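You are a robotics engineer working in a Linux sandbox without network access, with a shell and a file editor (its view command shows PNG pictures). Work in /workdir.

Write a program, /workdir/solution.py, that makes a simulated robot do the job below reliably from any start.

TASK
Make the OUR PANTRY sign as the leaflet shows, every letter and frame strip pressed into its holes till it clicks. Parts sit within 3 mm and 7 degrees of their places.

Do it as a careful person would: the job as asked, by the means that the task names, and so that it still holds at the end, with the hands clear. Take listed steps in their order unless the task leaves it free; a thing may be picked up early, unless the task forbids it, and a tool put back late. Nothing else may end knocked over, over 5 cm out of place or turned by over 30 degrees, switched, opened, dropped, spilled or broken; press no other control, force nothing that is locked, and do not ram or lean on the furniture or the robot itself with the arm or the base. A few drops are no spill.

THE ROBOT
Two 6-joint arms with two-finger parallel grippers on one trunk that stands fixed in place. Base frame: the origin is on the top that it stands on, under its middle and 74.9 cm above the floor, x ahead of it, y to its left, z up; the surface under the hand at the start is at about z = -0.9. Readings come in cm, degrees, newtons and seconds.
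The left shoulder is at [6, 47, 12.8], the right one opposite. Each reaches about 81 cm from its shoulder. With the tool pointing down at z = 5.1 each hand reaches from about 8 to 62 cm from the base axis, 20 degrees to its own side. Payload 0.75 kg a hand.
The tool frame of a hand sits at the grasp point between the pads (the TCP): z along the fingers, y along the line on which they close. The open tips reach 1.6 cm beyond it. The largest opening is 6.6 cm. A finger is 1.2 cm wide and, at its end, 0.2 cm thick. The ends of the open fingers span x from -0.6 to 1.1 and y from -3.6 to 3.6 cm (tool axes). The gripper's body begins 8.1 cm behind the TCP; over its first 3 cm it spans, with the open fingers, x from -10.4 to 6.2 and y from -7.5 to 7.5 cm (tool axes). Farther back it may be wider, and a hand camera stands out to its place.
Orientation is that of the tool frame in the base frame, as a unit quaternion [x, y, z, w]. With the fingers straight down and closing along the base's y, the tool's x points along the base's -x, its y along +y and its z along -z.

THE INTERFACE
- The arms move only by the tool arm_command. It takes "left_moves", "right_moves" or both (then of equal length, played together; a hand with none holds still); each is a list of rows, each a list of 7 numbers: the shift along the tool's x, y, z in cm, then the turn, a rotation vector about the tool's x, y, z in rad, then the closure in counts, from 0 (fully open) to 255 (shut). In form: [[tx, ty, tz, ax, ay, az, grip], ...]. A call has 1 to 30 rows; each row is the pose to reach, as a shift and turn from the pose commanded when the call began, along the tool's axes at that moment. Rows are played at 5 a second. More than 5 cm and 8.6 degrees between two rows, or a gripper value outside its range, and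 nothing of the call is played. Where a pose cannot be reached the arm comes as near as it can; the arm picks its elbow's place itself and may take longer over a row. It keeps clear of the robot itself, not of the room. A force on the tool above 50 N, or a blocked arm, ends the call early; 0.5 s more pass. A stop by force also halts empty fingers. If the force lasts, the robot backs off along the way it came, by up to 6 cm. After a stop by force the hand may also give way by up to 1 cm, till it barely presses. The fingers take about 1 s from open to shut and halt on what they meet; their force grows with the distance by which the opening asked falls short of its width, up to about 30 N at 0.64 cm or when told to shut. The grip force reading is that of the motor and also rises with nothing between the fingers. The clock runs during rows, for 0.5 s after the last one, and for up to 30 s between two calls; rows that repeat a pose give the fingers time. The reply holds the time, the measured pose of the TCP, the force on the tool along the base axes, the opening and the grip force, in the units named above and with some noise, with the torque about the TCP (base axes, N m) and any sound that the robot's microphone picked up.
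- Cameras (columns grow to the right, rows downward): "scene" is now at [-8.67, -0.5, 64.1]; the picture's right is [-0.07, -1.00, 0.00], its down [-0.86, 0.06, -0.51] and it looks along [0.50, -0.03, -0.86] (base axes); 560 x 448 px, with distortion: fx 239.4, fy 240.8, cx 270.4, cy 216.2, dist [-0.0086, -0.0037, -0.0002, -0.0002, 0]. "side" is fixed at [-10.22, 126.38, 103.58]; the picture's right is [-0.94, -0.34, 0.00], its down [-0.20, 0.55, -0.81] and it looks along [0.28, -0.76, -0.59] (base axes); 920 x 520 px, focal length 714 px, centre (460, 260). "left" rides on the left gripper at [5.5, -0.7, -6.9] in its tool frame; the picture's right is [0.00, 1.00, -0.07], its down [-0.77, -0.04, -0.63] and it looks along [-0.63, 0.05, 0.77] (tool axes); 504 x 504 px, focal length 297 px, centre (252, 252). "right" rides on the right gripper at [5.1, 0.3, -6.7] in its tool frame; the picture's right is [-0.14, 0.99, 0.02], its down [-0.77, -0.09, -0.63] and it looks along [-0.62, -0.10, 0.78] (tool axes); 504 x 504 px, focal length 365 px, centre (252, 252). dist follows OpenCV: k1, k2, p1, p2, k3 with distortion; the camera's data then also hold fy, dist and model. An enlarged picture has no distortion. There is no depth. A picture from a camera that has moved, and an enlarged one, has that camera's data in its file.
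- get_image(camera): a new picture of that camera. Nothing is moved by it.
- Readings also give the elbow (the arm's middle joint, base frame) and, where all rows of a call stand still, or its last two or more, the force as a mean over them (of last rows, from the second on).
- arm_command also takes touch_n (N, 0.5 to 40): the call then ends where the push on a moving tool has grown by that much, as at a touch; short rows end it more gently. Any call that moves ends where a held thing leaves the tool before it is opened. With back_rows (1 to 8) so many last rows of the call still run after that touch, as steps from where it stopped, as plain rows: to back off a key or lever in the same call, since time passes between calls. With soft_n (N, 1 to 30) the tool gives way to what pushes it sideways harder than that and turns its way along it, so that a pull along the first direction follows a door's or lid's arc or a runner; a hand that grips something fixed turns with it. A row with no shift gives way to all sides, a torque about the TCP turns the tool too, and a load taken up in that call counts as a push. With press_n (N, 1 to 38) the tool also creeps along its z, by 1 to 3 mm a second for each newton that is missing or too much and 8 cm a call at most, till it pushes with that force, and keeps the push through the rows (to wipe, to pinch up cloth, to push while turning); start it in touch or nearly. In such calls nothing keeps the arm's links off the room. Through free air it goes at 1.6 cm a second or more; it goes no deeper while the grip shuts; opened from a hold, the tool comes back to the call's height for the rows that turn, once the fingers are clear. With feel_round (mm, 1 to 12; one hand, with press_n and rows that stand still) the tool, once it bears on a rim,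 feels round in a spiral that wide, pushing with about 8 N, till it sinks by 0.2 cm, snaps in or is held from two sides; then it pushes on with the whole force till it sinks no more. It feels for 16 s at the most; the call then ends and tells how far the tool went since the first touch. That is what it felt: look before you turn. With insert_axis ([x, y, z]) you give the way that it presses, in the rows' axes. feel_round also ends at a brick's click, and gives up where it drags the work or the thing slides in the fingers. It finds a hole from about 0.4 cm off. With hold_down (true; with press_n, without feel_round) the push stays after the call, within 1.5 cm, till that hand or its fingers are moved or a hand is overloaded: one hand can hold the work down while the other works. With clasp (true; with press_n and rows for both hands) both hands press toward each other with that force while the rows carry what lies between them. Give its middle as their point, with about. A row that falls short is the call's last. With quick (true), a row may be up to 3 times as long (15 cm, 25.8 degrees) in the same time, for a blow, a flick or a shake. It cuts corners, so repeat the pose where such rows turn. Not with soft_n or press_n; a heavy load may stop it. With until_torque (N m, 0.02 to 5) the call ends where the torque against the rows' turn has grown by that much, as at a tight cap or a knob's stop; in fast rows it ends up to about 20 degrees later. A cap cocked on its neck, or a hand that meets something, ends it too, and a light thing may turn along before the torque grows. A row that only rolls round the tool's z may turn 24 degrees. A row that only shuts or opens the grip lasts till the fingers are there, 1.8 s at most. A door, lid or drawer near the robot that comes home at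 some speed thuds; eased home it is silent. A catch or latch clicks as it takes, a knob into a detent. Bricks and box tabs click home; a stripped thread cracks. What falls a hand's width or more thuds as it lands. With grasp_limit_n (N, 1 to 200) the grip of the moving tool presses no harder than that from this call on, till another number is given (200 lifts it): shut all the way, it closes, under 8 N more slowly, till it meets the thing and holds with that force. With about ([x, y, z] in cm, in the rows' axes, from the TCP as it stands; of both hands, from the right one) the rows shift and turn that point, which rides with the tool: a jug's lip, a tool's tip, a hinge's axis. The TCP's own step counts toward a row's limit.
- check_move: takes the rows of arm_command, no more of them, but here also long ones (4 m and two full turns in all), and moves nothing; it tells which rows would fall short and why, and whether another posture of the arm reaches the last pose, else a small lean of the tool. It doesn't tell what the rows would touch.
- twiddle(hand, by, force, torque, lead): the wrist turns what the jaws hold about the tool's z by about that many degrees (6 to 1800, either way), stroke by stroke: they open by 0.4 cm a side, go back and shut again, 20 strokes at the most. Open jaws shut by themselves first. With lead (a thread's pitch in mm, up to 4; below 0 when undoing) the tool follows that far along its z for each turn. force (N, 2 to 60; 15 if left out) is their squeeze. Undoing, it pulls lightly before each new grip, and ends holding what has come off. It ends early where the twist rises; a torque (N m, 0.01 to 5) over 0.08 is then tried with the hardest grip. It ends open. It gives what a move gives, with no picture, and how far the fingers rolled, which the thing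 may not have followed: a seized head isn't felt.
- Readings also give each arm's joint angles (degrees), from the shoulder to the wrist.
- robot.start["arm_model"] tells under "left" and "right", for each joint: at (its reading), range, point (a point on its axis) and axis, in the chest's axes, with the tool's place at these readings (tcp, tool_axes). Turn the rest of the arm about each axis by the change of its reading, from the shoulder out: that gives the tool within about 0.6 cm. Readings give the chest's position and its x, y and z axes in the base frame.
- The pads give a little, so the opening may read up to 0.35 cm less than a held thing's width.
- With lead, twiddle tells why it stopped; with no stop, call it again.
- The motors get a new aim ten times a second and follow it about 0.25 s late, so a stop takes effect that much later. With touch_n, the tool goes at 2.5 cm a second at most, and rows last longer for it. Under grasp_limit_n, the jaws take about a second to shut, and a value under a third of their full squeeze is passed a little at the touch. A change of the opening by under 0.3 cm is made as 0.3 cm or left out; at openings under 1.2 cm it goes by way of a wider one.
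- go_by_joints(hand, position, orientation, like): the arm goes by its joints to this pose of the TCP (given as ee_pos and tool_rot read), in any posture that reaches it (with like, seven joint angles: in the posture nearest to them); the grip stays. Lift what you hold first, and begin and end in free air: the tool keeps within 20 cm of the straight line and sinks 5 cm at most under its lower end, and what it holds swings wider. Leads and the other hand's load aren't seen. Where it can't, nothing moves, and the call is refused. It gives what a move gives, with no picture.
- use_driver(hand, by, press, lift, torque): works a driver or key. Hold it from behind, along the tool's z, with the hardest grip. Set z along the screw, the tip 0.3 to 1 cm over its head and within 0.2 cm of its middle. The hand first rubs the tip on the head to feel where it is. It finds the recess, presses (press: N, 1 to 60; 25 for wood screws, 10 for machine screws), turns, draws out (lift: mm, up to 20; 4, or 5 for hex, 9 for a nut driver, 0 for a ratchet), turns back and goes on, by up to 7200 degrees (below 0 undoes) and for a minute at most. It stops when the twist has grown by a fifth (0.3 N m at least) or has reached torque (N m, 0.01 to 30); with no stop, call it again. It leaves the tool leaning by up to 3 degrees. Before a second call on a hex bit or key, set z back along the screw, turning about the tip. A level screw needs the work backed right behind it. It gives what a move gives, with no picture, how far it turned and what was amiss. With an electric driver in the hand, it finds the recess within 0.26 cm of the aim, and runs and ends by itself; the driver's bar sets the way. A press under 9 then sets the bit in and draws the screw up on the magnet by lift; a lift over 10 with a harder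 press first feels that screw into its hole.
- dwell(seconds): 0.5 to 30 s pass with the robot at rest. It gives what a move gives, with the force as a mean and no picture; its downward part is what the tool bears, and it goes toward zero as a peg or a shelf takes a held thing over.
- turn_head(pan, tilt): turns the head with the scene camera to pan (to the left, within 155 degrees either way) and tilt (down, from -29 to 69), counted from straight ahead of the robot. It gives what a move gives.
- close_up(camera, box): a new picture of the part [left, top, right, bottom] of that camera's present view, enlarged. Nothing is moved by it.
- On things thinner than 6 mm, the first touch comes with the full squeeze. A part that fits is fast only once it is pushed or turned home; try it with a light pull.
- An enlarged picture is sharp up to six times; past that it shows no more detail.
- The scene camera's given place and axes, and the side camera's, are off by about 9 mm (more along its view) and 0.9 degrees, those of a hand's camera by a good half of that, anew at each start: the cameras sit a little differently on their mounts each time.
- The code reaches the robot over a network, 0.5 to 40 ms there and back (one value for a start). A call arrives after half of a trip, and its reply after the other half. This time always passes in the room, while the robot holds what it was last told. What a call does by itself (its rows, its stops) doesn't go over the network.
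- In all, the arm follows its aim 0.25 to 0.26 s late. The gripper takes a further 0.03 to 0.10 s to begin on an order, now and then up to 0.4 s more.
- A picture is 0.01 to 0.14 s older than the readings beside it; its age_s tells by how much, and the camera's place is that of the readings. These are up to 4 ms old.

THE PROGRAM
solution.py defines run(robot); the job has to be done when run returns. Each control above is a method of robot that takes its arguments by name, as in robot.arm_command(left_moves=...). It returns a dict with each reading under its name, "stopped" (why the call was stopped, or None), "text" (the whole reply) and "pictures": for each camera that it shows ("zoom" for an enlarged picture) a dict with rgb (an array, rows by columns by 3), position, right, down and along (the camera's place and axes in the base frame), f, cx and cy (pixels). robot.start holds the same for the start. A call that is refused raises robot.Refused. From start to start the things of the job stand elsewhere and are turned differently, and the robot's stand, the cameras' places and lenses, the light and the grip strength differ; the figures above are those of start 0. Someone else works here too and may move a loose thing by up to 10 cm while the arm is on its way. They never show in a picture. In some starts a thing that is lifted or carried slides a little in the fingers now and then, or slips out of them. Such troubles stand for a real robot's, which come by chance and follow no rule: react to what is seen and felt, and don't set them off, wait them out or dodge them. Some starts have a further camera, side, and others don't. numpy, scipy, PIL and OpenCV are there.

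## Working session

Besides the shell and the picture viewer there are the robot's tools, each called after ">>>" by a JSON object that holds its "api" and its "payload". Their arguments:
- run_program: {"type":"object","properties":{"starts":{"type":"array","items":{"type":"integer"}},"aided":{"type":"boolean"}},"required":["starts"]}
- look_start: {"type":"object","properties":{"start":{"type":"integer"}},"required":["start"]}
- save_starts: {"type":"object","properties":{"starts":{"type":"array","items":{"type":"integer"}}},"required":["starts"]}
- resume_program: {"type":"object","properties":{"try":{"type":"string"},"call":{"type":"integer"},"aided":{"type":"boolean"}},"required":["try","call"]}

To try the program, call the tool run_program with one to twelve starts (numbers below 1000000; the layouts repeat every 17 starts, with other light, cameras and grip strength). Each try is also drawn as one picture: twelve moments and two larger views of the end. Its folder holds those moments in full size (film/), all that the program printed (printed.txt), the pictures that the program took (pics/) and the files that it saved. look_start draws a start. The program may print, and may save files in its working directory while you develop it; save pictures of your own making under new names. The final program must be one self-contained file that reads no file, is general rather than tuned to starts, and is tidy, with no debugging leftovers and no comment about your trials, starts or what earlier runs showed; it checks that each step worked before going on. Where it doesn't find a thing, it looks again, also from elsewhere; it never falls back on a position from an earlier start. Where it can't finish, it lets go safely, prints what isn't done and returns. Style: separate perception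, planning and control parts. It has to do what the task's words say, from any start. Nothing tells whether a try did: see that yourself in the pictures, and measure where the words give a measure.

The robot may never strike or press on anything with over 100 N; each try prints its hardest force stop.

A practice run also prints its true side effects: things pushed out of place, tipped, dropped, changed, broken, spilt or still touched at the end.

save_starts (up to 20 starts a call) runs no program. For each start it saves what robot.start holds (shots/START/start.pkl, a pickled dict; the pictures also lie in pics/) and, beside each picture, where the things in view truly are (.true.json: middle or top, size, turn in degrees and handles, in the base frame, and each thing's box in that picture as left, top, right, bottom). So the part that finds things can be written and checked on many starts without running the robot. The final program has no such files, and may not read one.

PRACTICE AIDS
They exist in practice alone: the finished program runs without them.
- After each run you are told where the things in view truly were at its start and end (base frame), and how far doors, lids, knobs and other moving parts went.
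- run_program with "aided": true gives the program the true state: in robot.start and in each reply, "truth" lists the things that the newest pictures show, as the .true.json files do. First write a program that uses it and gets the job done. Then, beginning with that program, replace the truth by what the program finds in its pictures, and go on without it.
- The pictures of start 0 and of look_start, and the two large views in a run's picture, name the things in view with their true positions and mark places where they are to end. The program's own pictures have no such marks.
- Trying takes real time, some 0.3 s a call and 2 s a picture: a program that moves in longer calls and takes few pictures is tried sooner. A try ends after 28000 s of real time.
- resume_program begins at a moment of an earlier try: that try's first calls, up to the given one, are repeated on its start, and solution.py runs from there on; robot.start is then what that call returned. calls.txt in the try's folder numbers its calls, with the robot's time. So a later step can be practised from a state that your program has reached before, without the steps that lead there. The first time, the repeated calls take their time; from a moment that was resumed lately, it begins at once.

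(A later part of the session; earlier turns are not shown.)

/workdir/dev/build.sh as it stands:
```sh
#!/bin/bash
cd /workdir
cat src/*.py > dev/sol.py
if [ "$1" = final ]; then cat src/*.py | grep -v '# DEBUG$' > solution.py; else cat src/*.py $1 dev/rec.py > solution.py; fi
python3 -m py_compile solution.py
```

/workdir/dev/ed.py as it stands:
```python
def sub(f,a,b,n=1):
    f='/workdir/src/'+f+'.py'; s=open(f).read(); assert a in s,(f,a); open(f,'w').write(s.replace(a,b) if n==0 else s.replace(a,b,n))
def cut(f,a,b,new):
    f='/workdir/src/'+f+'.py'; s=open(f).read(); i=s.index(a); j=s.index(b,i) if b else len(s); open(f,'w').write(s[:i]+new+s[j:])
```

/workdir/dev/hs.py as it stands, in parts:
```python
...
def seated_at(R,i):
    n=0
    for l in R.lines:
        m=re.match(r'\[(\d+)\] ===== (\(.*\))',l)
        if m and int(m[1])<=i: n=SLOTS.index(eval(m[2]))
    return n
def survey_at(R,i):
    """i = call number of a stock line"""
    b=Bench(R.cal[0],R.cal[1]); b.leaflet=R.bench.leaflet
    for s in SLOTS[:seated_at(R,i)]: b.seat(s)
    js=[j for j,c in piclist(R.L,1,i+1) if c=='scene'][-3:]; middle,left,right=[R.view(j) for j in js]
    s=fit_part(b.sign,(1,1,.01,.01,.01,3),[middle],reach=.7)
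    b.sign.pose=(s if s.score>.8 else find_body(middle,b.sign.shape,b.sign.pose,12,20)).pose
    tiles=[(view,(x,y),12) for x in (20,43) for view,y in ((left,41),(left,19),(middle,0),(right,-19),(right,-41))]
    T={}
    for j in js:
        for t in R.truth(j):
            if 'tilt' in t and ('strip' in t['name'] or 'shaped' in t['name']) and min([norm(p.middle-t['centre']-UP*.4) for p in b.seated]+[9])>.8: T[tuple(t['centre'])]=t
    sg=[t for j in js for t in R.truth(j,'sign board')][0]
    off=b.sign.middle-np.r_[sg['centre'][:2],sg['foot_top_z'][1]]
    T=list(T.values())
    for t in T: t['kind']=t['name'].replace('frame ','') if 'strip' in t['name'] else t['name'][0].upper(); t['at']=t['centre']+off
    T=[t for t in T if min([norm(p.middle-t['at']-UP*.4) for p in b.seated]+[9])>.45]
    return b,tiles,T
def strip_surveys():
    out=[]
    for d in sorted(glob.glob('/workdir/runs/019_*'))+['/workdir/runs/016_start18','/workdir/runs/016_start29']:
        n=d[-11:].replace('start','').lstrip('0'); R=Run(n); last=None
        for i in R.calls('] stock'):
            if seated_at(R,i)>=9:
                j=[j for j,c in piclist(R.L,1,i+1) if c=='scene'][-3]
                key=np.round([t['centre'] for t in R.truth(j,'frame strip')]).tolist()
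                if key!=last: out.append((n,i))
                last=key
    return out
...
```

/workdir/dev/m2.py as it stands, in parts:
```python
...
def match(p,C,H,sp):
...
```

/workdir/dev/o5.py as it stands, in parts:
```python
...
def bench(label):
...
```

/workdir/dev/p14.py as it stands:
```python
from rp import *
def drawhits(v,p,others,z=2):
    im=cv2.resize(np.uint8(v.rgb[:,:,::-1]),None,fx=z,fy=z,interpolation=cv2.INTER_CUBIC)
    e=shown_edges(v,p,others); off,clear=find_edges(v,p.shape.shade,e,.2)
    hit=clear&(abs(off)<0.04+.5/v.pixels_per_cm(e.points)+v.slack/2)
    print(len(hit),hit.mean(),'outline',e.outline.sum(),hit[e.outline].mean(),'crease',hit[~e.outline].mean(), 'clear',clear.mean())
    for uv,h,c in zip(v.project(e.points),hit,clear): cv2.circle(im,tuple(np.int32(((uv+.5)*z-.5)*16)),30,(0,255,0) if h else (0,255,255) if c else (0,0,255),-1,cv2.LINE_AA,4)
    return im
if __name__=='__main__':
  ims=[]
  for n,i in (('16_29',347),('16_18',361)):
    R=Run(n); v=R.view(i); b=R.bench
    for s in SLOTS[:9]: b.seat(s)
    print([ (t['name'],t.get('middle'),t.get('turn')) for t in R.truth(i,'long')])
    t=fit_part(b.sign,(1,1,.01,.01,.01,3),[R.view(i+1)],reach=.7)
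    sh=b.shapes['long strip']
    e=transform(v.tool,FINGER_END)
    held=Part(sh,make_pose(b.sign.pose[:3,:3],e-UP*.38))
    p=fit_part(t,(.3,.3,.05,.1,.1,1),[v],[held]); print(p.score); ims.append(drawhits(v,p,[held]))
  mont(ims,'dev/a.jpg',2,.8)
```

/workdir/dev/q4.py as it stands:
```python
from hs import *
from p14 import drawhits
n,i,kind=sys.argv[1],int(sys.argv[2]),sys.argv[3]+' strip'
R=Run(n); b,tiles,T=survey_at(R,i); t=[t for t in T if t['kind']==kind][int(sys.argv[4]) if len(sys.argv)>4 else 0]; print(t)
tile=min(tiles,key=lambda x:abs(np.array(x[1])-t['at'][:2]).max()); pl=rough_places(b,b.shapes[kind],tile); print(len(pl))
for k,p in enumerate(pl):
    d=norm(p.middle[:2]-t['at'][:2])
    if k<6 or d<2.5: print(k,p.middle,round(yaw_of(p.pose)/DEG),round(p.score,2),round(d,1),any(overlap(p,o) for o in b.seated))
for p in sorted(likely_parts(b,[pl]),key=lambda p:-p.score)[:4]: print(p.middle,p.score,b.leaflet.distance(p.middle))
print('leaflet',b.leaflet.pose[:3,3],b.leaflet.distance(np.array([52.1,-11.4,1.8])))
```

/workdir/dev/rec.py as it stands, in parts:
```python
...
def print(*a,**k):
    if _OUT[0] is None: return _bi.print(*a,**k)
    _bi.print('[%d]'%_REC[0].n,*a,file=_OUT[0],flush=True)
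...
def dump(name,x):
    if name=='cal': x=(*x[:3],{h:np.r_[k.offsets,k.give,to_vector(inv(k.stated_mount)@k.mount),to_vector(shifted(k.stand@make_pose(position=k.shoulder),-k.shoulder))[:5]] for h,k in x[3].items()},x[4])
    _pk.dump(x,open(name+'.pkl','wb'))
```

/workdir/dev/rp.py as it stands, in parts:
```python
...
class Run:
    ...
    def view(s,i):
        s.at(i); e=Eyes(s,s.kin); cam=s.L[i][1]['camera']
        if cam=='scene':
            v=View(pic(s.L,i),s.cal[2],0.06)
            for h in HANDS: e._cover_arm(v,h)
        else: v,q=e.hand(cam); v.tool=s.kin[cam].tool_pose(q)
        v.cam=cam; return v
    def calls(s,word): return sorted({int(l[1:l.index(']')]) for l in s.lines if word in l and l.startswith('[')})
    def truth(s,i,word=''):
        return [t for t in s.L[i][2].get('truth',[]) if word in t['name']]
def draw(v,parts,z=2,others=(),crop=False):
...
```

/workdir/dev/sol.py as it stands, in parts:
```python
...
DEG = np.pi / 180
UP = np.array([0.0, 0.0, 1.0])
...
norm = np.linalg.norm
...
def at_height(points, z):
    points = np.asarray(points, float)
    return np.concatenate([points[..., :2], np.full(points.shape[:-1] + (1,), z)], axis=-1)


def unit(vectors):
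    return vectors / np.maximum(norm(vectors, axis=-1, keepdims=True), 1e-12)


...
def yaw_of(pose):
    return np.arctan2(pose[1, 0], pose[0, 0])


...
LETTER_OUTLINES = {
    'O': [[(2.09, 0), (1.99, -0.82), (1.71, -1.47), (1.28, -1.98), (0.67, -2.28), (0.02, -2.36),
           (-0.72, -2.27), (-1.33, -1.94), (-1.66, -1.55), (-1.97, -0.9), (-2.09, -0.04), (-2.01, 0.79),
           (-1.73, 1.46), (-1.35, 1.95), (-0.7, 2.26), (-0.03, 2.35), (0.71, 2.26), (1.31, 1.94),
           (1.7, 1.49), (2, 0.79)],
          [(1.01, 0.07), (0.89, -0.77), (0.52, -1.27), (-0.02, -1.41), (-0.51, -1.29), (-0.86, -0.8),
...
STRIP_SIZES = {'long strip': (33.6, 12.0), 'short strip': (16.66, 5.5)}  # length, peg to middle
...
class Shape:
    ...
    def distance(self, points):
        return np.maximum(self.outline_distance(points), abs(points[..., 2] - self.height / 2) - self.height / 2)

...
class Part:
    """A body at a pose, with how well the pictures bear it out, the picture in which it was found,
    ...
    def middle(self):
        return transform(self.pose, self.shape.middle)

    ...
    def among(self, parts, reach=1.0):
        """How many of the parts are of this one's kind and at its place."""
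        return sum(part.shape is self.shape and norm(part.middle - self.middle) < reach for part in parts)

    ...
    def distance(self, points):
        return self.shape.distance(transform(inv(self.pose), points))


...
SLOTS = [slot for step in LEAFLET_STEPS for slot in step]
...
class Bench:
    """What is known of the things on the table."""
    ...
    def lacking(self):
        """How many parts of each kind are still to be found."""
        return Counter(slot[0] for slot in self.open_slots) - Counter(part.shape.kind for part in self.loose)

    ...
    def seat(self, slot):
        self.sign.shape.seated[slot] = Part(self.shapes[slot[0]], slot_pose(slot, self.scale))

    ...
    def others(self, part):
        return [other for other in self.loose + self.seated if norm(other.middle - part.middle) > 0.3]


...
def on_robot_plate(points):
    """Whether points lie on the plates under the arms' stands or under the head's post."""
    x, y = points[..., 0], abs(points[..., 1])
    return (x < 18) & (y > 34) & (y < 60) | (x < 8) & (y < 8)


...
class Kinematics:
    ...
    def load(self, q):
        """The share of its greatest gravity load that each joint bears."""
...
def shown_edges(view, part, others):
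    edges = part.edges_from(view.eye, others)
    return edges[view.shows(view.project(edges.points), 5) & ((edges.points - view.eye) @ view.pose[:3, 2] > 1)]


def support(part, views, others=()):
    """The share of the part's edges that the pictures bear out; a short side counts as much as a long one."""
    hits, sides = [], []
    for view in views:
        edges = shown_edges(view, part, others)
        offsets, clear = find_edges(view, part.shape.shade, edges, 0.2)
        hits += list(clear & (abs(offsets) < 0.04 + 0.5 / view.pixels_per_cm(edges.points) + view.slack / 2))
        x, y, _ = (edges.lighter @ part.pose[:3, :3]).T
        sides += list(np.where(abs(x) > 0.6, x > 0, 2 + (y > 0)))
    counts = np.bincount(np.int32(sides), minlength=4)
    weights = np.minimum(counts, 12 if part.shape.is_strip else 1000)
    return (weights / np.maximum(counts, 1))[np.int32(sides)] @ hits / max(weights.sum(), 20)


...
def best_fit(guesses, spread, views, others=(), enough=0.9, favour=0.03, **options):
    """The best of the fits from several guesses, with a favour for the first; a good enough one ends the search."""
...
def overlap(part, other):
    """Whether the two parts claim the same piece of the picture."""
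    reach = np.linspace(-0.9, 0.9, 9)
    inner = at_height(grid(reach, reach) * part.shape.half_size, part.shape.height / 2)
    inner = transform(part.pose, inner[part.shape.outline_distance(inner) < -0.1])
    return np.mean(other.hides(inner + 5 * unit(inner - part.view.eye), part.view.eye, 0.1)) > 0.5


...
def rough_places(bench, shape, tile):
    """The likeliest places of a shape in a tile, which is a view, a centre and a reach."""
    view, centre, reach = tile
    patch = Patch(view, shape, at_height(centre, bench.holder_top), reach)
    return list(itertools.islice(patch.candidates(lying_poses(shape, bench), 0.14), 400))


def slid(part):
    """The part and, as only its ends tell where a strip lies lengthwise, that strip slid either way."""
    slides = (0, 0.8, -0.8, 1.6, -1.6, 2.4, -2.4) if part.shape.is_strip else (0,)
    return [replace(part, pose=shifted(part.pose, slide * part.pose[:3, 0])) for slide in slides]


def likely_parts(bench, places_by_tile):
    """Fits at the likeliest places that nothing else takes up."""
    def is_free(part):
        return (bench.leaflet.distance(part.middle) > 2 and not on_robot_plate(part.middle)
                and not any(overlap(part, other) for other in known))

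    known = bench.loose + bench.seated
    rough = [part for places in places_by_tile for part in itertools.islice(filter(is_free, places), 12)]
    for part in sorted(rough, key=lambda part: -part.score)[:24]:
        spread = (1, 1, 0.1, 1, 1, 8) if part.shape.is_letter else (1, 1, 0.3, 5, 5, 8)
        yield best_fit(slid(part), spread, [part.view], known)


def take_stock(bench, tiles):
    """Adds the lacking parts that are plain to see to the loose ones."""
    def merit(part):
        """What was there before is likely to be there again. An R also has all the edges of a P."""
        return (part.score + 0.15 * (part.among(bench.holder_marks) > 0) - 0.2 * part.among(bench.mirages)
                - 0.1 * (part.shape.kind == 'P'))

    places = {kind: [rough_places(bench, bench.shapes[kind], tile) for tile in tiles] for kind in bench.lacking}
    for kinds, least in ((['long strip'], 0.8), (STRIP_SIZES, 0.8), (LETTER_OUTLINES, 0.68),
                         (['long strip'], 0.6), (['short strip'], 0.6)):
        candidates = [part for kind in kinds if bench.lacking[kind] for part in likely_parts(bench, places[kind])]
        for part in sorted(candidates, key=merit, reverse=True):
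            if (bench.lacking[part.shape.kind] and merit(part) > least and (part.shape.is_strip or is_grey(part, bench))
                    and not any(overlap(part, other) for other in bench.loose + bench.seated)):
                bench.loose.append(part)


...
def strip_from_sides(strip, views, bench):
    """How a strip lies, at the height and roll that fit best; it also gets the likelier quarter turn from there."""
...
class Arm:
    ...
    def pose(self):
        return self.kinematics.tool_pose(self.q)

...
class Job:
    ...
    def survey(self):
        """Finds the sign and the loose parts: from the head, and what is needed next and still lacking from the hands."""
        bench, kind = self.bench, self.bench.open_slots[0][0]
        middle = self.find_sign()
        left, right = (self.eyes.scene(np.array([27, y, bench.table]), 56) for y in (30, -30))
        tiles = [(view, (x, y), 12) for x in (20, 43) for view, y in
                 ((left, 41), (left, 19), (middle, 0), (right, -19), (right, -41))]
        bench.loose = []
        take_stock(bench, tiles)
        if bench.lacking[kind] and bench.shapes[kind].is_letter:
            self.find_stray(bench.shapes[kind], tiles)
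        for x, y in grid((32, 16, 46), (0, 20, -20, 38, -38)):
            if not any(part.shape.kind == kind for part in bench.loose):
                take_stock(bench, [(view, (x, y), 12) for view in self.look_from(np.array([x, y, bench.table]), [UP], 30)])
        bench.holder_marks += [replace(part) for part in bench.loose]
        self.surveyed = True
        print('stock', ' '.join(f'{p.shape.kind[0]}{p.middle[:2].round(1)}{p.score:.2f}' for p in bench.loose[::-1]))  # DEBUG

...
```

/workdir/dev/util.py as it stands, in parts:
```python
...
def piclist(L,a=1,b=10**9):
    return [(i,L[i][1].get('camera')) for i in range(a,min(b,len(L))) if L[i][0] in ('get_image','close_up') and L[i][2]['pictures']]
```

```bash
cd /workdir; dev/build.sh; cd dev; (python3 hs.py 0 > h0.txt 2>&1 &) ; python3 hs.py 1 > h1.txt 2>&1; sleep 20; cat h0.txt h1.txt | sort
```

```text
16_18:423 l1.00 s1.00 s1.00 MISSING [('l', array([ 30.2, -54.7,   0.7]))]
16_18:519 s1.00 s1.00 MISSING [('l', array([ 30.2, -54.6,   0.7]))]
19_68:475 l1.00 l0.97 s1.00 s1.00 
19_68:526 l0.97 s1.00 s1.00 
19_68:538 l0.97 s1.00 s1.00 
19_68:616 s1.00 s0.86 
19_68:707 s0.92 
19_70:470 l0.91 s0.85 l0.70(FALSE [ 40.9 -32.2] 1.6) s1.00 MISSING [('l', array([ 39.8, -31.1,   3.4]))]
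19_70:517 l0.90 s1.00 s1.00 
19_70:596 s1.00 s1.00 
19_70:663 s0.87 
19_72:424 l1.00 l0.91 s1.00 s1.00 
19_72:497 l1.00 s1.00 s1.00 
19_72:555 s1.00 s0.71(FALSE [ 15.9 -12.1] 14.8) MISSING [('s', array([28.2, -3.8,  1.9]))]
19_72:664 s0.74(FALSE [ 15.9 -12.2] 14.8) MISSING [('s', array([28.1, -3.9,  1.9]))]
19_73:328 l1.00 l0.97 s1.00 s1.00 
19_73:379 l1.00 s1.00 s1.00 
19_73:433 s0.90 s0.80(FALSE [19.1 -8.6] 23.7) MISSING [('s', array([ 33.8, -27.1,   1.5]))]
19_75:448 l1.00 l0.90 s1.00 s1.00 
19_76:375 l1.00 s0.99 s0.96(FALSE [36.6 -7.4] 11.8) l0.90 MISSING [('s', array([ 34.1, -19. ,   0.1]))]
19_80:660 l1.00 l0.98 s1.00 s1.00 
19_80:698 s1.00 s1.00 l0.70(FALSE [ 52.1 -11.4] 29.4) MISSING [('l', array([ 25.7, -24.3,   0.2]))]
19_83:371 l0.96 l0.91 s0.98 s0.96 
19_83:427 l1.00 s1.00 s0.96 
19_83:486 s0.98 s0.97 
19_83:543 s0.99 
```

```bash
cd /workdir/dev; cat > q5.py <<'E'
from hs import *
ims=[]
for a in sys.argv[1:]:
    n,i=a.split(':'); R=Run(n); b,tiles,T=survey_at(R,int(i)); take_stock(b,tiles)
    for p in b.loose:
        d=min([norm(p.middle[:2]-t['at'][:2]) for t in T if t['kind']==p.shape.kind]+[99])
        if d>1.6:
            o=b.others(p); e=shown_edges(p.view,p,o); x,y,_=(e.lighter@p.pose[:3,:3]).T
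            print(a,p.shape.kind,p.middle,np.bincount(np.where(abs(x)>.6,x>0,2+(y>0)),minlength=4))
            ims.append(draw(p.view,[p],2,o,crop=420))
cv2.imwrite('a.jpg',np.hstack(ims))
E
python3 q5.py 19_72:555 19_73:433 19_76:375 19_80:698
```

```text
19_72:555 short strip [ 15.89 -12.13   2.13] [10  6  0 44]
19_73:433 short strip [19.06 -8.61  2.09] [ 8  5  0 44]
19_76:375 short strip [36.55 -7.42  1.63] [0 0 0 0]Traceback (most recent call last):
  File "/workdir/dev/q5.py", line 10, in <module>
    ims.append(draw(p.view,[p],2,o,crop=420))
               ~~~~^^^^^^^^^^^^^^^^^^^^^^^^^
  File "/workdir/dev/rp.py", line 36, in draw
    U=np.vstack(U)*z; c=(U.min(0)+U.max(0))/2; h=(U.max(0)-U.min(0)).max()*.6
                         ~~~~~^^^
    return umr_minimum(a, axis, None, out, keepdims, initial, where)
ValueError: zero-size array to reduction operation minimum which has no identity
```

View /workdir/dev/a.jpg

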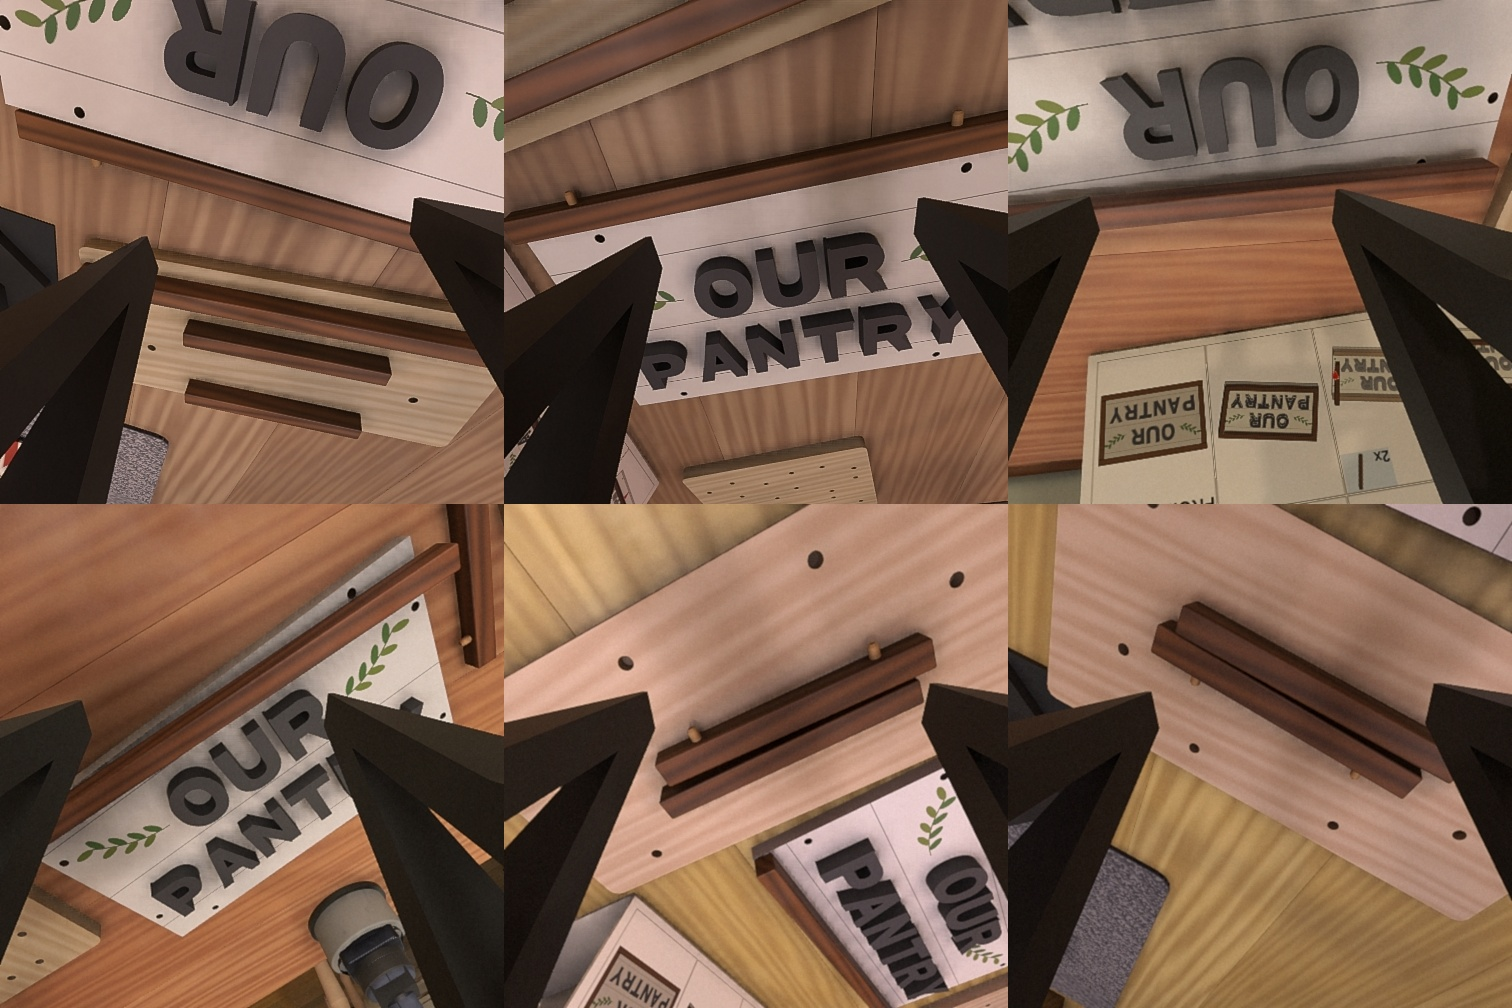

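```bash
cd /workdir/dev; cat > f1.py <<'E'
from ed import *
sub('31_parts','''    """The share of the part's edges that the pictures bear out; a short side counts as much as a long one."""''',
'''    """The share of the part's edges that the pictures bear out. A strip's ends count as much as its long sides,
    and a long side that cannot be seen counts against it."""''')
sub('31_parts','''    counts = np.bincount(np.int32(sides), minlength=4)
''','''    counts = np.maximum(np.bincount(np.int32(sides), minlength=4), np.array([0, 0, 10, 10]) * part.shape.is_strip)
''')
cut('31_parts','''    rough = [part for places in places_by_tile''','''        spread = (1, 1, 0.1''','''    rough = [(part.score + 0.15 * (rank < 2), part) for places in places_by_tile
             for rank, part in zip(range(12), filter(is_free, places))]
    for _, part in sorted(rough, key=lambda each: -each[0])[:32]:
''')
E
python3 f1.py; ./build.sh; (python3 hs.py 19_72:555 19_73:433 19_70:470 > h0.txt 2>&1 &) ; python3 hs.py 19_76:375 19_80:698 19_68:616 > h1.txt 2>&1; sleep 5; cat h0.txt h1.txt; python3 q4.py 19_80 698 long
```

```text
19_72:555 s1.00 MISSING [('s', array([28.2, -3.8,  1.9]))]
19_73:433 s0.90 s0.67(FALSE [ 19.1 -10.1] 22.5) MISSING [('s', array([ 33.8, -27.1,   1.5]))]
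19_70:470 l0.91 s0.85 l0.70(FALSE [ 40.9 -32.2] 1.6) s1.00 MISSING [('l', array([ 39.8, -31.1,   3.4]))]
19_76:375 l1.00 s0.99 s0.96(FALSE [36.6 -7.4] 11.8) l0.90 MISSING [('s', array([ 34.1, -19. ,   0.1]))]
19_80:698 s1.00 s1.00 l0.70(FALSE [ 52.1 -11.4] 29.4) MISSING [('l', array([ 25.7, -24.3,   0.2]))]
19_68:616 s1.00 s0.86 
{'name': 'long frame strip', 'centre': [25.6, -24.7, 0.3], 'size': [34.3, 1.6, 2.7], 'yaw': 174.0, 'tilt': 90, 'foot_top_z': [-0.6, 1.1], 'kind': 'long strip', 'at': array([ 25.69, -24.29,   0.16])}
53
0 [ 32.   -18.     1.67] 174 0.34 8.9 True
1 [ 32.   -18.     1.67] 172 0.32 8.9 True
2 [ 32.   -18.     1.68] 172 0.32 8.9 True
3 [ 30.   -17.8    1.67] 174 0.31 7.8 True
4 [ 30.2  -17.8    1.67] 172 0.3 7.9 True
5 [ 27.8  -17.4    1.67] 174 0.29 7.2 True
25 [ 25.2  -23.4    1.67] 177 0.21 1.0 False
27 [ 23.8  -23.     1.67] 172 0.21 2.3 False
29 [ 24.   -23.     1.67] 171 0.19 2.1 False
30 [ 25.4  -24.     1.68] 175 0.19 0.4 False
32 [ 25.2  -23.2    1.67] 171 0.19 1.2 False
33 [ 25.4  -23.6    1.67] 178 0.19 0.7 False
38 [ 24.2  -23.     1.68] 172 0.16 2.0 False
44 [ 26.   -23.4    1.67] 172 0.15 0.9 False
48 [ 23.4  -23.4    1.68] 178 0.15 2.5 False
[ 25.07 -24.17   1.69] 0.7985623678646936 26.986056089458785
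[ 25.07 -24.17   1.69] 0.7985623678646936 26.992185130620655
[ 19.62 -23.59   1.85] 0.47335203366058903 31.892652060542233
[ 26.05 -23.52   1.6 ] 0.46842105263157896 26.040057421502603
leaflet [56.63 -2.08  0.02] 3.946569251864188
```

```bash
cd /workdir/dev; cat > q6.py <<'E'
from hs import *
n,i,kind=sys.argv[1],int(sys.argv[2]),sys.argv[3]+' strip'
R=Run(n); b,tiles,T=survey_at(R,i); print([(t['kind'][0],t['at'],t['yaw'],t['tilt']) for t in T])
pl=[rough_places(b,b.shapes[kind],tile) for tile in tiles]
for tile,P in zip(tiles,pl):
    F=[p for p in P if b.leaflet.distance(p.middle)>2 and not on_robot_plate(p.middle) and not any(overlap(p,o) for o in b.seated)][:6]
    print(tile[1],len(P),[(*np.int32(p.middle[:2].round()).tolist(),round(yaw_of(p.pose)/DEG),round(float(p.score),2)) for p in F])
C=sorted(likely_parts(b,pl),key=lambda p:-p.score)[:6]
for p in C: print(p.middle,round(p.score,2))
cv2.imwrite('a.jpg',np.hstack([draw(tiles[k][0],[],1) for k in (2,3)]))
E
python3 q6.py 19_76 375 long; cp a.jpg b.jpg; python3 q6.py 19_80 698 long; python3 -c "
import cv2,numpy as np
a=np.vstack([cv2.imread('b.jpg'),cv2.imread('a.jpg')]); cv2.imwrite('a.jpg',cv2.resize(a,None,fx=1400/a.shape[1],fy=1400/a.shape[1],interpolation=cv2.INTER_AREA))"
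```

```text
[('l', array([ 33.04, -25.77,   1.22]), -162.0, 0), ('l', array([35.34,  1.03,  1.92]), -86.0, 0), ('s', array([ 34.14, -18.97,   0.12]), 94.0, 90), ('s', array([ 36.94, -37.57,   1.22]), 108.0, 0)]
(20, 41) 4 [(18, 33, 88, 0.17), (19, 34, 91, 0.15), (19, 33, 87, 0.15), (26, 35, 91, 0.15)]
(20, 19) 17 [(19, 20, 94, 0.19), (19, 20, 96, 0.18), (19, 22, 97, 0.18), (19, 20, 93, 0.16), (19, 22, 96, 0.16), (19, 15, 94, 0.16)]
(20, 0) 31 [(25, -3, 99, 0.21), (24, -2, 105, 0.19), (24, 4, 99, 0.18), (24, 4, 99, 0.18), (24, -2, 101, 0.18), (25, -4, 94, 0.17)]
(20, -19) 24 [(32, -26, 20, 0.39), (32, -26, 19, 0.37), (32, -26, 17, 0.35), (29, -27, 20, 0.33), (29, -27, 17, 0.31), (29, -27, 19, 0.3)]
(20, -41) 19 [(22, -29, 19, 0.23), (23, -29, 20, 0.22), (20, -30, 19, 0.22), (23, -29, 23, 0.22), (21, -30, 22, 0.21), (22, -29, 22, 0.21)]
(43, 41) 1 [(44, 29, 91, 0.14)]
(43, 19) 7 [(34, 20, 2, 0.15), (44, 25, 91, 0.14), (44, 27, 91, 0.14)]
(43, 0) 91 [(35, 2, 88, 0.29), (35, 1, 91, 0.28), (35, 4, 91, 0.27), (35, 4, 96, 0.27), (35, 1, 96, 0.26), (36, -1, 94, 0.25)]
(43, -19) 25 [(33, -26, 19, 0.43), (33, -26, 17, 0.39), (32, -26, 19, 0.39), (33, -26, 22, 0.39), (32, -26, 20, 0.37), (31, -26, 15, 0.35)]
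(43, -41) 8 [(45, -35, 22, 0.21), (45, -35, 19, 0.19), (45, -34, 26, 0.18), (45, -34, 23, 0.17), (45, -35, 15, 0.17), (36, -38, 14, 0.16)]
[ 33.19 -25.69   1.62] 1.0
[ 33.21 -25.71   1.58] 1.0
[ 33.2  -25.7    1.61] 1.0
[ 33.2  -25.7    1.59] 1.0
[ 33.28 -25.76   1.47] 1.0
[ 33.25 -25.74   1.5 ] 1.0
[('l', array([ 25.69, -24.29,   0.16]), 174.0, 90), ('s', array([ 36.39, -34.39,   1.26]), 84.0, 0), ('s', array([ 35.39, -42.89,   1.26]), 84.0, 0)]
(20, 41) 5 [(27, 35, 82, 0.15), (27, 35, 79, 0.14), (27, 34, 82, 0.14), (27, 33, 82, 0.14), (27, 34, 79, 0.14)]
(20, 19) 7 [(25, 20, 79, 0.19), (25, 20, 82, 0.19), (25, 20, 82, 0.17), (24, 20, 75, 0.17), (26, 20, 85, 0.15), (25, 19, 81, 0.15)]
(20, 0) 4 [(16, -5, 82, 0.18), (16, -5, 81, 0.16), (16, -7, 82, 0.15), (16, -5, 85, 0.15)]
(20, -19) 53 [(25, -23, 177, 0.21), (24, -23, 172, 0.21), (24, -23, 171, 0.19), (25, -24, 175, 0.19), (25, -23, 171, 0.19), (25, -24, 178, 0.19)]
(20, -41) 58 [(28, -42, 171, 0.32), (29, -33, 171, 0.28), (29, -42, 171, 0.28), (31, -42, 171, 0.27), (28, -33, 172, 0.26), (31, -34, 171, 0.26)]
(43, 41) 0 []
(43, 19) 0 []
(43, 0) 57 [(52, -12, 84, 0.31), (53, -5, 87, 0.28), (52, -12, 81, 0.27), (53, -4, 84, 0.27), (53, -2, 87, 0.26), (52, -12, 87, 0.26)]
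(43, -19) 77 [(52, -12, 87, 0.25), (52, -12, 84, 0.22), (52, -11, 81, 0.22), (52, -16, 87, 0.21), (52, -13, 87, 0.2), (52, -17, 87, 0.2)]
(43, -41) 73 [(44, -44, 174, 0.32), (45, -35, 174, 0.32), (45, -44, 177, 0.3), (46, -35, 177, 0.3), (44, -35, 171, 0.29), (31, -42, 171, 0.28)]
[ 45.24 -35.3    1.68] 0.75
[ 45.02 -35.27   1.69] 0.74
[ 44.08 -43.81   1.67] 0.73
[ 44.31 -43.84   1.67] 0.73
[ 43.9  -43.78   1.69] 0.72
[ 44.75 -35.24   1.7 ] 0.71
```

View /workdir/dev/a.jpg

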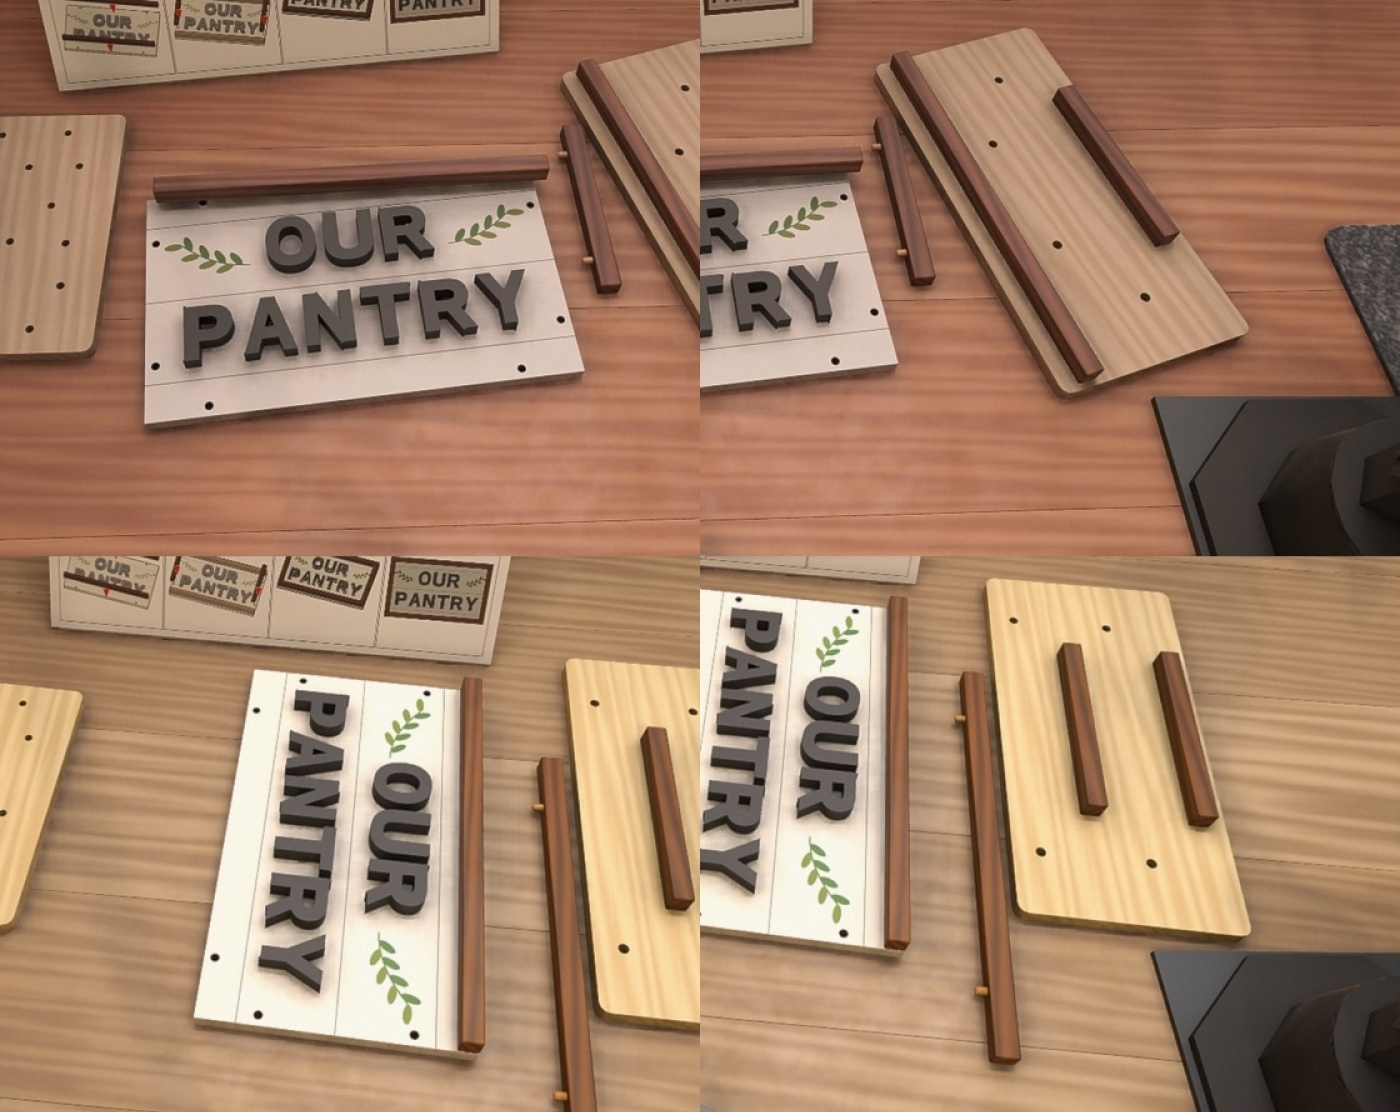

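```bash
cd /workdir/dev; cat > f1.py <<'E'
from ed import *
cut('31_parts','''def likely_parts(''','''def take_stock(''','''def likely_parts(bench, places_by_tile, count):
    """So many fits at the likeliest places that nothing else takes up."""
    def is_free(part):
        return (bench.leaflet.distance(part.middle) > 2 and not on_robot_plate(part.middle)
                and not any(overlap(part, other) for other in known))

    known, fits = bench.loose + bench.seated, []
    rough = [part for places in places_by_tile for part in itertools.islice(filter(is_free, places), 12)]
    for part in sorted(rough, key=lambda part: -part.score):
        if len(fits) < count and not any(fit.score > 0.95 and overlap(part, fit) for fit in fits):
            spread = (1, 1, 0.1, 1, 1, 8) if part.shape.is_letter else (1, 1, 0.6, 5, 5, 8)
            fits.append(best_fit(slid(part), spread, [part.view], known))
    return fits


''')
cut('31_parts','''        """What was there before is likely''','''        for part in sorted(candidates''','''        """What was there before is likely to be there again. An R also has all the edges of a P,
        and the shadow under the leaflet has many of a strip's."""
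        return (part.score + 0.15 * (part.among(bench.holder_marks) > 0) - 0.2 * part.among(bench.mirages)
                - 0.1 * (part.shape.kind == 'P') - 0.15 * (part.shape.is_strip and bench.leaflet.distance(part.middle) < 5))

    places = {kind: [rough_places(bench, bench.shapes[kind], tile) for tile in tiles] for kind in bench.lacking}
    for kinds, least, count in ((['long strip'], 0.8, 24), (STRIP_SIZES, 0.8, 24), (LETTER_OUTLINES, 0.68, 24),
                                (['long strip'], 0.6, 80), (['short strip'], 0.6, 80)):
        candidates = [part for kind in kinds if bench.lacking[kind] for part in likely_parts(bench, places[kind], count)]
''')
E
python3 f1.py; ./build.sh; (time python3 hs.py 19_72:555 19_73:433 19_70:470 > h0.txt 2>&1 &) ; python3 hs.py 19_76:375 19_80:698 19_68:616 > h1.txt 2>&1; sleep 15; cat h0.txt h1.txt; grep -n "def on_robot_plate" -A6 ../src/*.py
```

```text
19_72:555 s1.00 MISSING [('s', array([28.2, -3.8,  1.9]))]
19_73:433 s0.90 s0.67(FALSE [ 19.1 -10.1] 22.5) MISSING [('s', array([ 33.8, -27.1,   1.5]))]
19_70:470 l0.91 s0.85 l0.68 s1.00 
19_76:375 l1.00 l0.90 s0.99 s0.66 
19_80:698 s1.00 s1.00 l0.80 
19_68:616 s1.00 s0.86 
../src/20_robot.py:14:def on_robot_plate(points):
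../src/20_robot.py-15-    """Whether points lie on the plates under the arms' stands or under the head's post."""
../src/20_robot.py-16-    x, y = points[..., 0], abs(points[..., 1])
../src/20_robot.py-17-    return (x < 18) & (y > 34) & (y < 60) | (x < 8) & (y < 8)
../src/20_robot.py-18-
../src/20_robot.py-19-
../src/20_robot.py-20-def other_hand(hand):
real	1m28.372s
user	1m27.280s
sys	0m0.262s
```

```bash
cd /workdir/dev; cat > f1.py <<'E'
from ed import *
sub('60_job','''        tiles = [(view, (x, y), 12) for x in (20, 43) for view, y in
                 ((left, 41), (left, 19), (middle, 0), (right, -19), (right, -41))]''','''        tiles = [(view, (x, y), 13) for x in (19, 43) for view, y in
                 ((left, 44), (left, 20), (middle, 0), (right, -20), (right, -44))]''')
E
python3 f1.py; ./build.sh; sed -i 's/tiles=\[(view,(x,y),12) for x in (20,43) for view,y in ((left,41),(left,19),(middle,0),(right,-19),(right,-41))\]/tiles=[(view,(x,y),13) for x in (19,43) for view,y in ((left,44),(left,20),(middle,0),(right,-20),(right,-44))]/' hs.py
cat > mks.py <<'E'
"""cache of strip inspections"""
from hs import *
out=[]
D=sorted(glob.glob('/workdir/runs/019_*'))+sorted(glob.glob('/workdir/runs/018_*'))
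for d in D[int(sys.argv[1])::2]:
    n=d[-11:].replace('start','').lstrip('0'); R=Run(n); stocks=R.calls('] stock'); cache={}; seen=set()
    for l in R.lines:
        m=re.match(r'\[(\d+)\]\s+sides (\w+ strip) \S+ \[.*?\] \[.*?\] (\d) \[(.*?)\]',l)
        if not m: continue
        i,kind,nv,mid=int(m[1]),m[2],int(m[3]),np.array(m[4].split(),float)
        js=[j for j,c in piclist(R.L,1,i+1) if c!='scene'][-nv:]
        s=max(k for k in stocks if k<=i)
        T=[t for j in js for t in R.truth(j,kind.replace(' ',' frame '))]
        if not T: continue
        t=min(T,key=lambda t:norm(t['centre'][:2]-mid[:2]))
        key=tuple(t['centre'])
        if norm(t['centre'][:2]-mid[:2])>3 or key in seen: continue
        seen.add(key)
        if s not in cache:
            b,tiles,_=survey_at(R,s); take_stock(b,tiles); sj=[j for j,c in piclist(R.L,1,s+1) if c=='scene'][-3:]
            vs=[tiles[2][0],tiles[0][0],tiles[4][0]]
            sg=[x for j in sj for x in R.truth(j,'sign board')][0]
            cache[s]=(b.sign.pose,[(p.shape.kind,p.pose,sj[[v is p.view for v in vs].index(True)]) for p in b.loose if p.shape.is_strip],b.sign.middle-np.r_[sg['centre'][:2],sg['foot_top_z'][1]])
        out.append(dict(run=n,i=i,kind=kind,js=js,truth=t,stock=cache[s],seated=seated_at(R,i),mid=mid))
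    print(n,len(out),flush=True)
pickle.dump(out,open('sides%s.pkl'%sys.argv[1],'wb'))
E
(python3 mks.py 0 > h0.txt 2>&1 &); python3 mks.py 1 > h1.txt 2>&1; tail -3 h0.txt h1.txt
```

```text
Still running in the background as job /tmp/bash_jobs.1000/0d486e050ea2 (pid 7656).
```

```bash
cd /workdir/dev; sleep 100; tail -n 3 h0.txt; tail -n 3 h1.txt; ls sides*.pkl
cat > hb.py <<'E'
"""benchmark of strip_from_sides"""
from hs import *
import io,contextlib
C=pickle.load(open('sides0.pkl','rb'))+pickle.load(open('sides1.pkl','rb'))
C.sort(key=lambda c:(c['run'],c['i']))
RR={}
def case(c):
    if c['run'] not in RR: RR.clear(); RR[c['run']]=Run(c['run'])
    R=RR[c['run']]; b=Bench(c['stock'][0],R.cal[1]); b.leaflet=R.bench.leaflet
    for s in SLOTS[:c['seated']]: b.seat(s)
    b.loose=[Part(b.shapes[k],p,1,j) for k,p,j in c['stock'][1]]
    at=c['truth']['centre']+c['stock'][2]
    P=[p for p in b.loose if p.shape.kind==c['kind'] and norm(p.middle[:2]-at[:2])<3]
    if not P: return None
    p=P[0]; p.view=R.view(p.view); views=[R.view(j) for j in c['js']]
    for v in views: v.slack=.08
    return b,p,views,at
def judge(c,s,at):
    t=c['truth']; d=s.middle-at; ax=unit(at_height(s.pose[:3,0],0)); tilt=np.degrees(np.arccos(np.clip(s.pose[2,2],-1,1)))
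    d=d-s.pose[:3,2]*.4*s.shape.scale
    e=np.array([d@ax,d@np.cross(UP,ax),d[2],(yaw_of(s.pose)/DEG-t['yaw']+90)%180-90,tilt-t['tilt']])
    return e,(abs(e)>(.5,.35,.35,2,14)).any()
if __name__=='__main__':
    S=C[int(sys.argv[1])*len(C)//2:(int(sys.argv[1])+1)*len(C)//2] if sys.argv[1] in '01' else [c for c in C if '%s:%d'%(c['run'],c['i']) in sys.argv[1:]]
    n=0;t0=time.time();E=[]
    for c in S:
        x=case(c)
        if not x: continue
        b,p,views,at=x
        with contextlib.redirect_stdout(io.StringIO()): s=strip_from_sides(p,views,b)
        e,bad=judge(c,s,at); n+=1
        if not bad: E.append(e)
        if bad or s.score<.65 or len(S)<10: print('%s:%d'%(c['run'],c['i']),c['kind'][0],'tilt',c['truth']['tilt'],round(s.score,2),e,'BAD'*int(bad),flush=True)
    print(n,'cases',round(time.time()-t0),'s rms',np.sqrt(np.mean(np.square(E),axis=0)))
E
```

```text
18_62 39
18_64 43
18_66 43
18_63 44
18_65 48
18_67 52
sides0.pkl
sides1.pkl
```

```bash
cd /workdir/dev; (python3 hb.py 0 > h0.txt 2>&1 &); python3 hb.py 1 > h1.txt 2>&1; sleep 5; cat h0.txt h1.txt
```

```text
18_52:438 s tilt 0 1.0 [-0.12 -0.01  0.04 89.98  0.  ] BAD
18_52:442 s tilt 0 1.0 [-0.17 -0.07  0.04 89.98  0.  ] BAD
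18_54:435 s tilt 0 1.0 [-0.08  0.02  0.08 89.9   0.  ] BAD
18_54:441 s tilt 0 1.0 [ 0.13  0.03  0.08 89.91  0.  ] BAD
18_57:445 s tilt 0 1.0 [ 0.2   0.07 -0.03 89.21  0.  ] BAD
18_57:451 s tilt 0 1.0 [ 0.13  0.08 -0.03 89.23  0.  ] BAD
18_59:327 s tilt 0 1.0 [  0.21   0.06  -0.01 -89.4    0.  ] BAD
18_59:333 s tilt 90 0.94 [  0.1    0.08   0.02 -89.28   0.  ] BAD
18_60:399 s tilt 0 1.0 [ 0.03  0.06  0.07 89.55  0.  ] BAD
18_60:403 s tilt 90 0.92 [ -0.04  -0.06   0.02 -89.82  -0.  ] BAD
18_61:509 s tilt 0 1.0 [ 0.41  0.11 -0.04 89.52  0.  ] BAD
18_61:514 s tilt 90 0.98 [ 0.23  0.07 -0.04 89.84  0.  ] BAD
18_62:376 s tilt 0 1.0 [ -0.11   0.     0.06 -89.48   0.  ] BAD
18_62:381 s tilt 90 0.99 [  0.07   0.     0.05 -89.88  -0.  ] BAD
18_63:526 s tilt 0 1.0 [-0.16  0.03  0.01 89.93  0.  ] BAD
18_63:530 s tilt 0 1.0 [-0.06  0.    0.01 89.96  0.  ] BAD
18_64:344 s tilt 0 1.0 [ 0.06  0.04  0.07 89.75  0.  ] BAD
18_64:348 s tilt 90 0.99 [-0.01 -0.01  0.05 89.53 -0.  ] BAD
18_65:543 s tilt 0 1.0 [ 0.13  0.07 -0.01 89.72  0.  ] BAD
18_65:547 s tilt 0 1.0 [ 0.17  0.12 -0.01 89.73  0.  ] BAD
18_67:530 s tilt 0 1.0 [ 0.01 -0.    0.04 89.61  0.  ] BAD
18_67:534 s tilt 0 0.96 [-0.02 -0.02  0.04 89.6   0.  ] BAD
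47 cases 19 s rms [0.17 0.06 0.05 0.47 0.24]
19_68:592 s tilt 0 1.0 [  0.27  -0.04   0.07 -89.21   0.  ] BAD
19_68:596 s tilt 0 1.0 [  0.44  -0.05   0.07 -89.79   0.  ] BAD
19_68:620 s tilt 0 1.0 [  0.32  -0.06   0.07 -89.36   0.  ] BAD
19_68:711 s tilt 5 0.96 [ -0.18  -0.03   0.06 -89.45  -0.34] BAD
19_70:480 l tilt 0 0.98 [ -1.25   1.81  -1.72 -38.83   0.  ] BAD
19_70:572 s tilt 0 1.0 [  0.1   -0.04  -0.02 -89.82   0.  ] BAD
19_70:578 s tilt 0 1.0 [  0.19  -0.04  -0.02 -89.4    0.  ] BAD
19_70:601 s tilt 0 1.0 [  0.16  -0.01  -0.02 -89.62   0.  ] BAD
19_70:668 s tilt 90 0.89 [ 0.09  0.01 -0.02 89.01  0.  ] BAD
19_72:530 s tilt 0 1.0 [-0.24 -0.15 -0.06 89.2   0.  ] BAD
19_72:536 s tilt 0 1.0 [-0.31 -0.08 -0.06 89.18  0.  ] BAD
19_73:411 s tilt 0 1.0 [ -0.11   0.07   0.03 -89.95   0.  ] BAD
19_73:415 s tilt 0 1.0 [ -0.05   0.     0.03 -89.94   0.  ] BAD
19_73:437 s tilt 90 0.7 [-0.02 -0.    0.19 75.47 19.53] BAD
19_73:494 s tilt 90 0.72 [-0.05  0.07  0.17 75.48 17.36] BAD
19_73:520 s tilt 90 0.74 [ 0.03  0.09  0.16 75.45 18.3 ] BAD
19_75:459 l tilt 90 0.61 [ -0.9    1.4    2.4    0.26 -68.58] BAD
19_83:462 s tilt 0 1.0 [  0.07   0.11   0.04 -89.89   0.  ] BAD
19_83:467 s tilt 90 0.99 [  0.02  -0.01   0.06 -89.88  -0.  ] BAD
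19_83:495 s tilt 5 0.96 [  0.04  -0.07   0.   -89.93  -0.32] BAD
19_83:547 s tilt 90 0.99 [  0.01   0.04   0.09 -86.16  -0.  ] BAD
47 cases 22 s rms [0.14 0.06 0.04 0.48 0.36]
```

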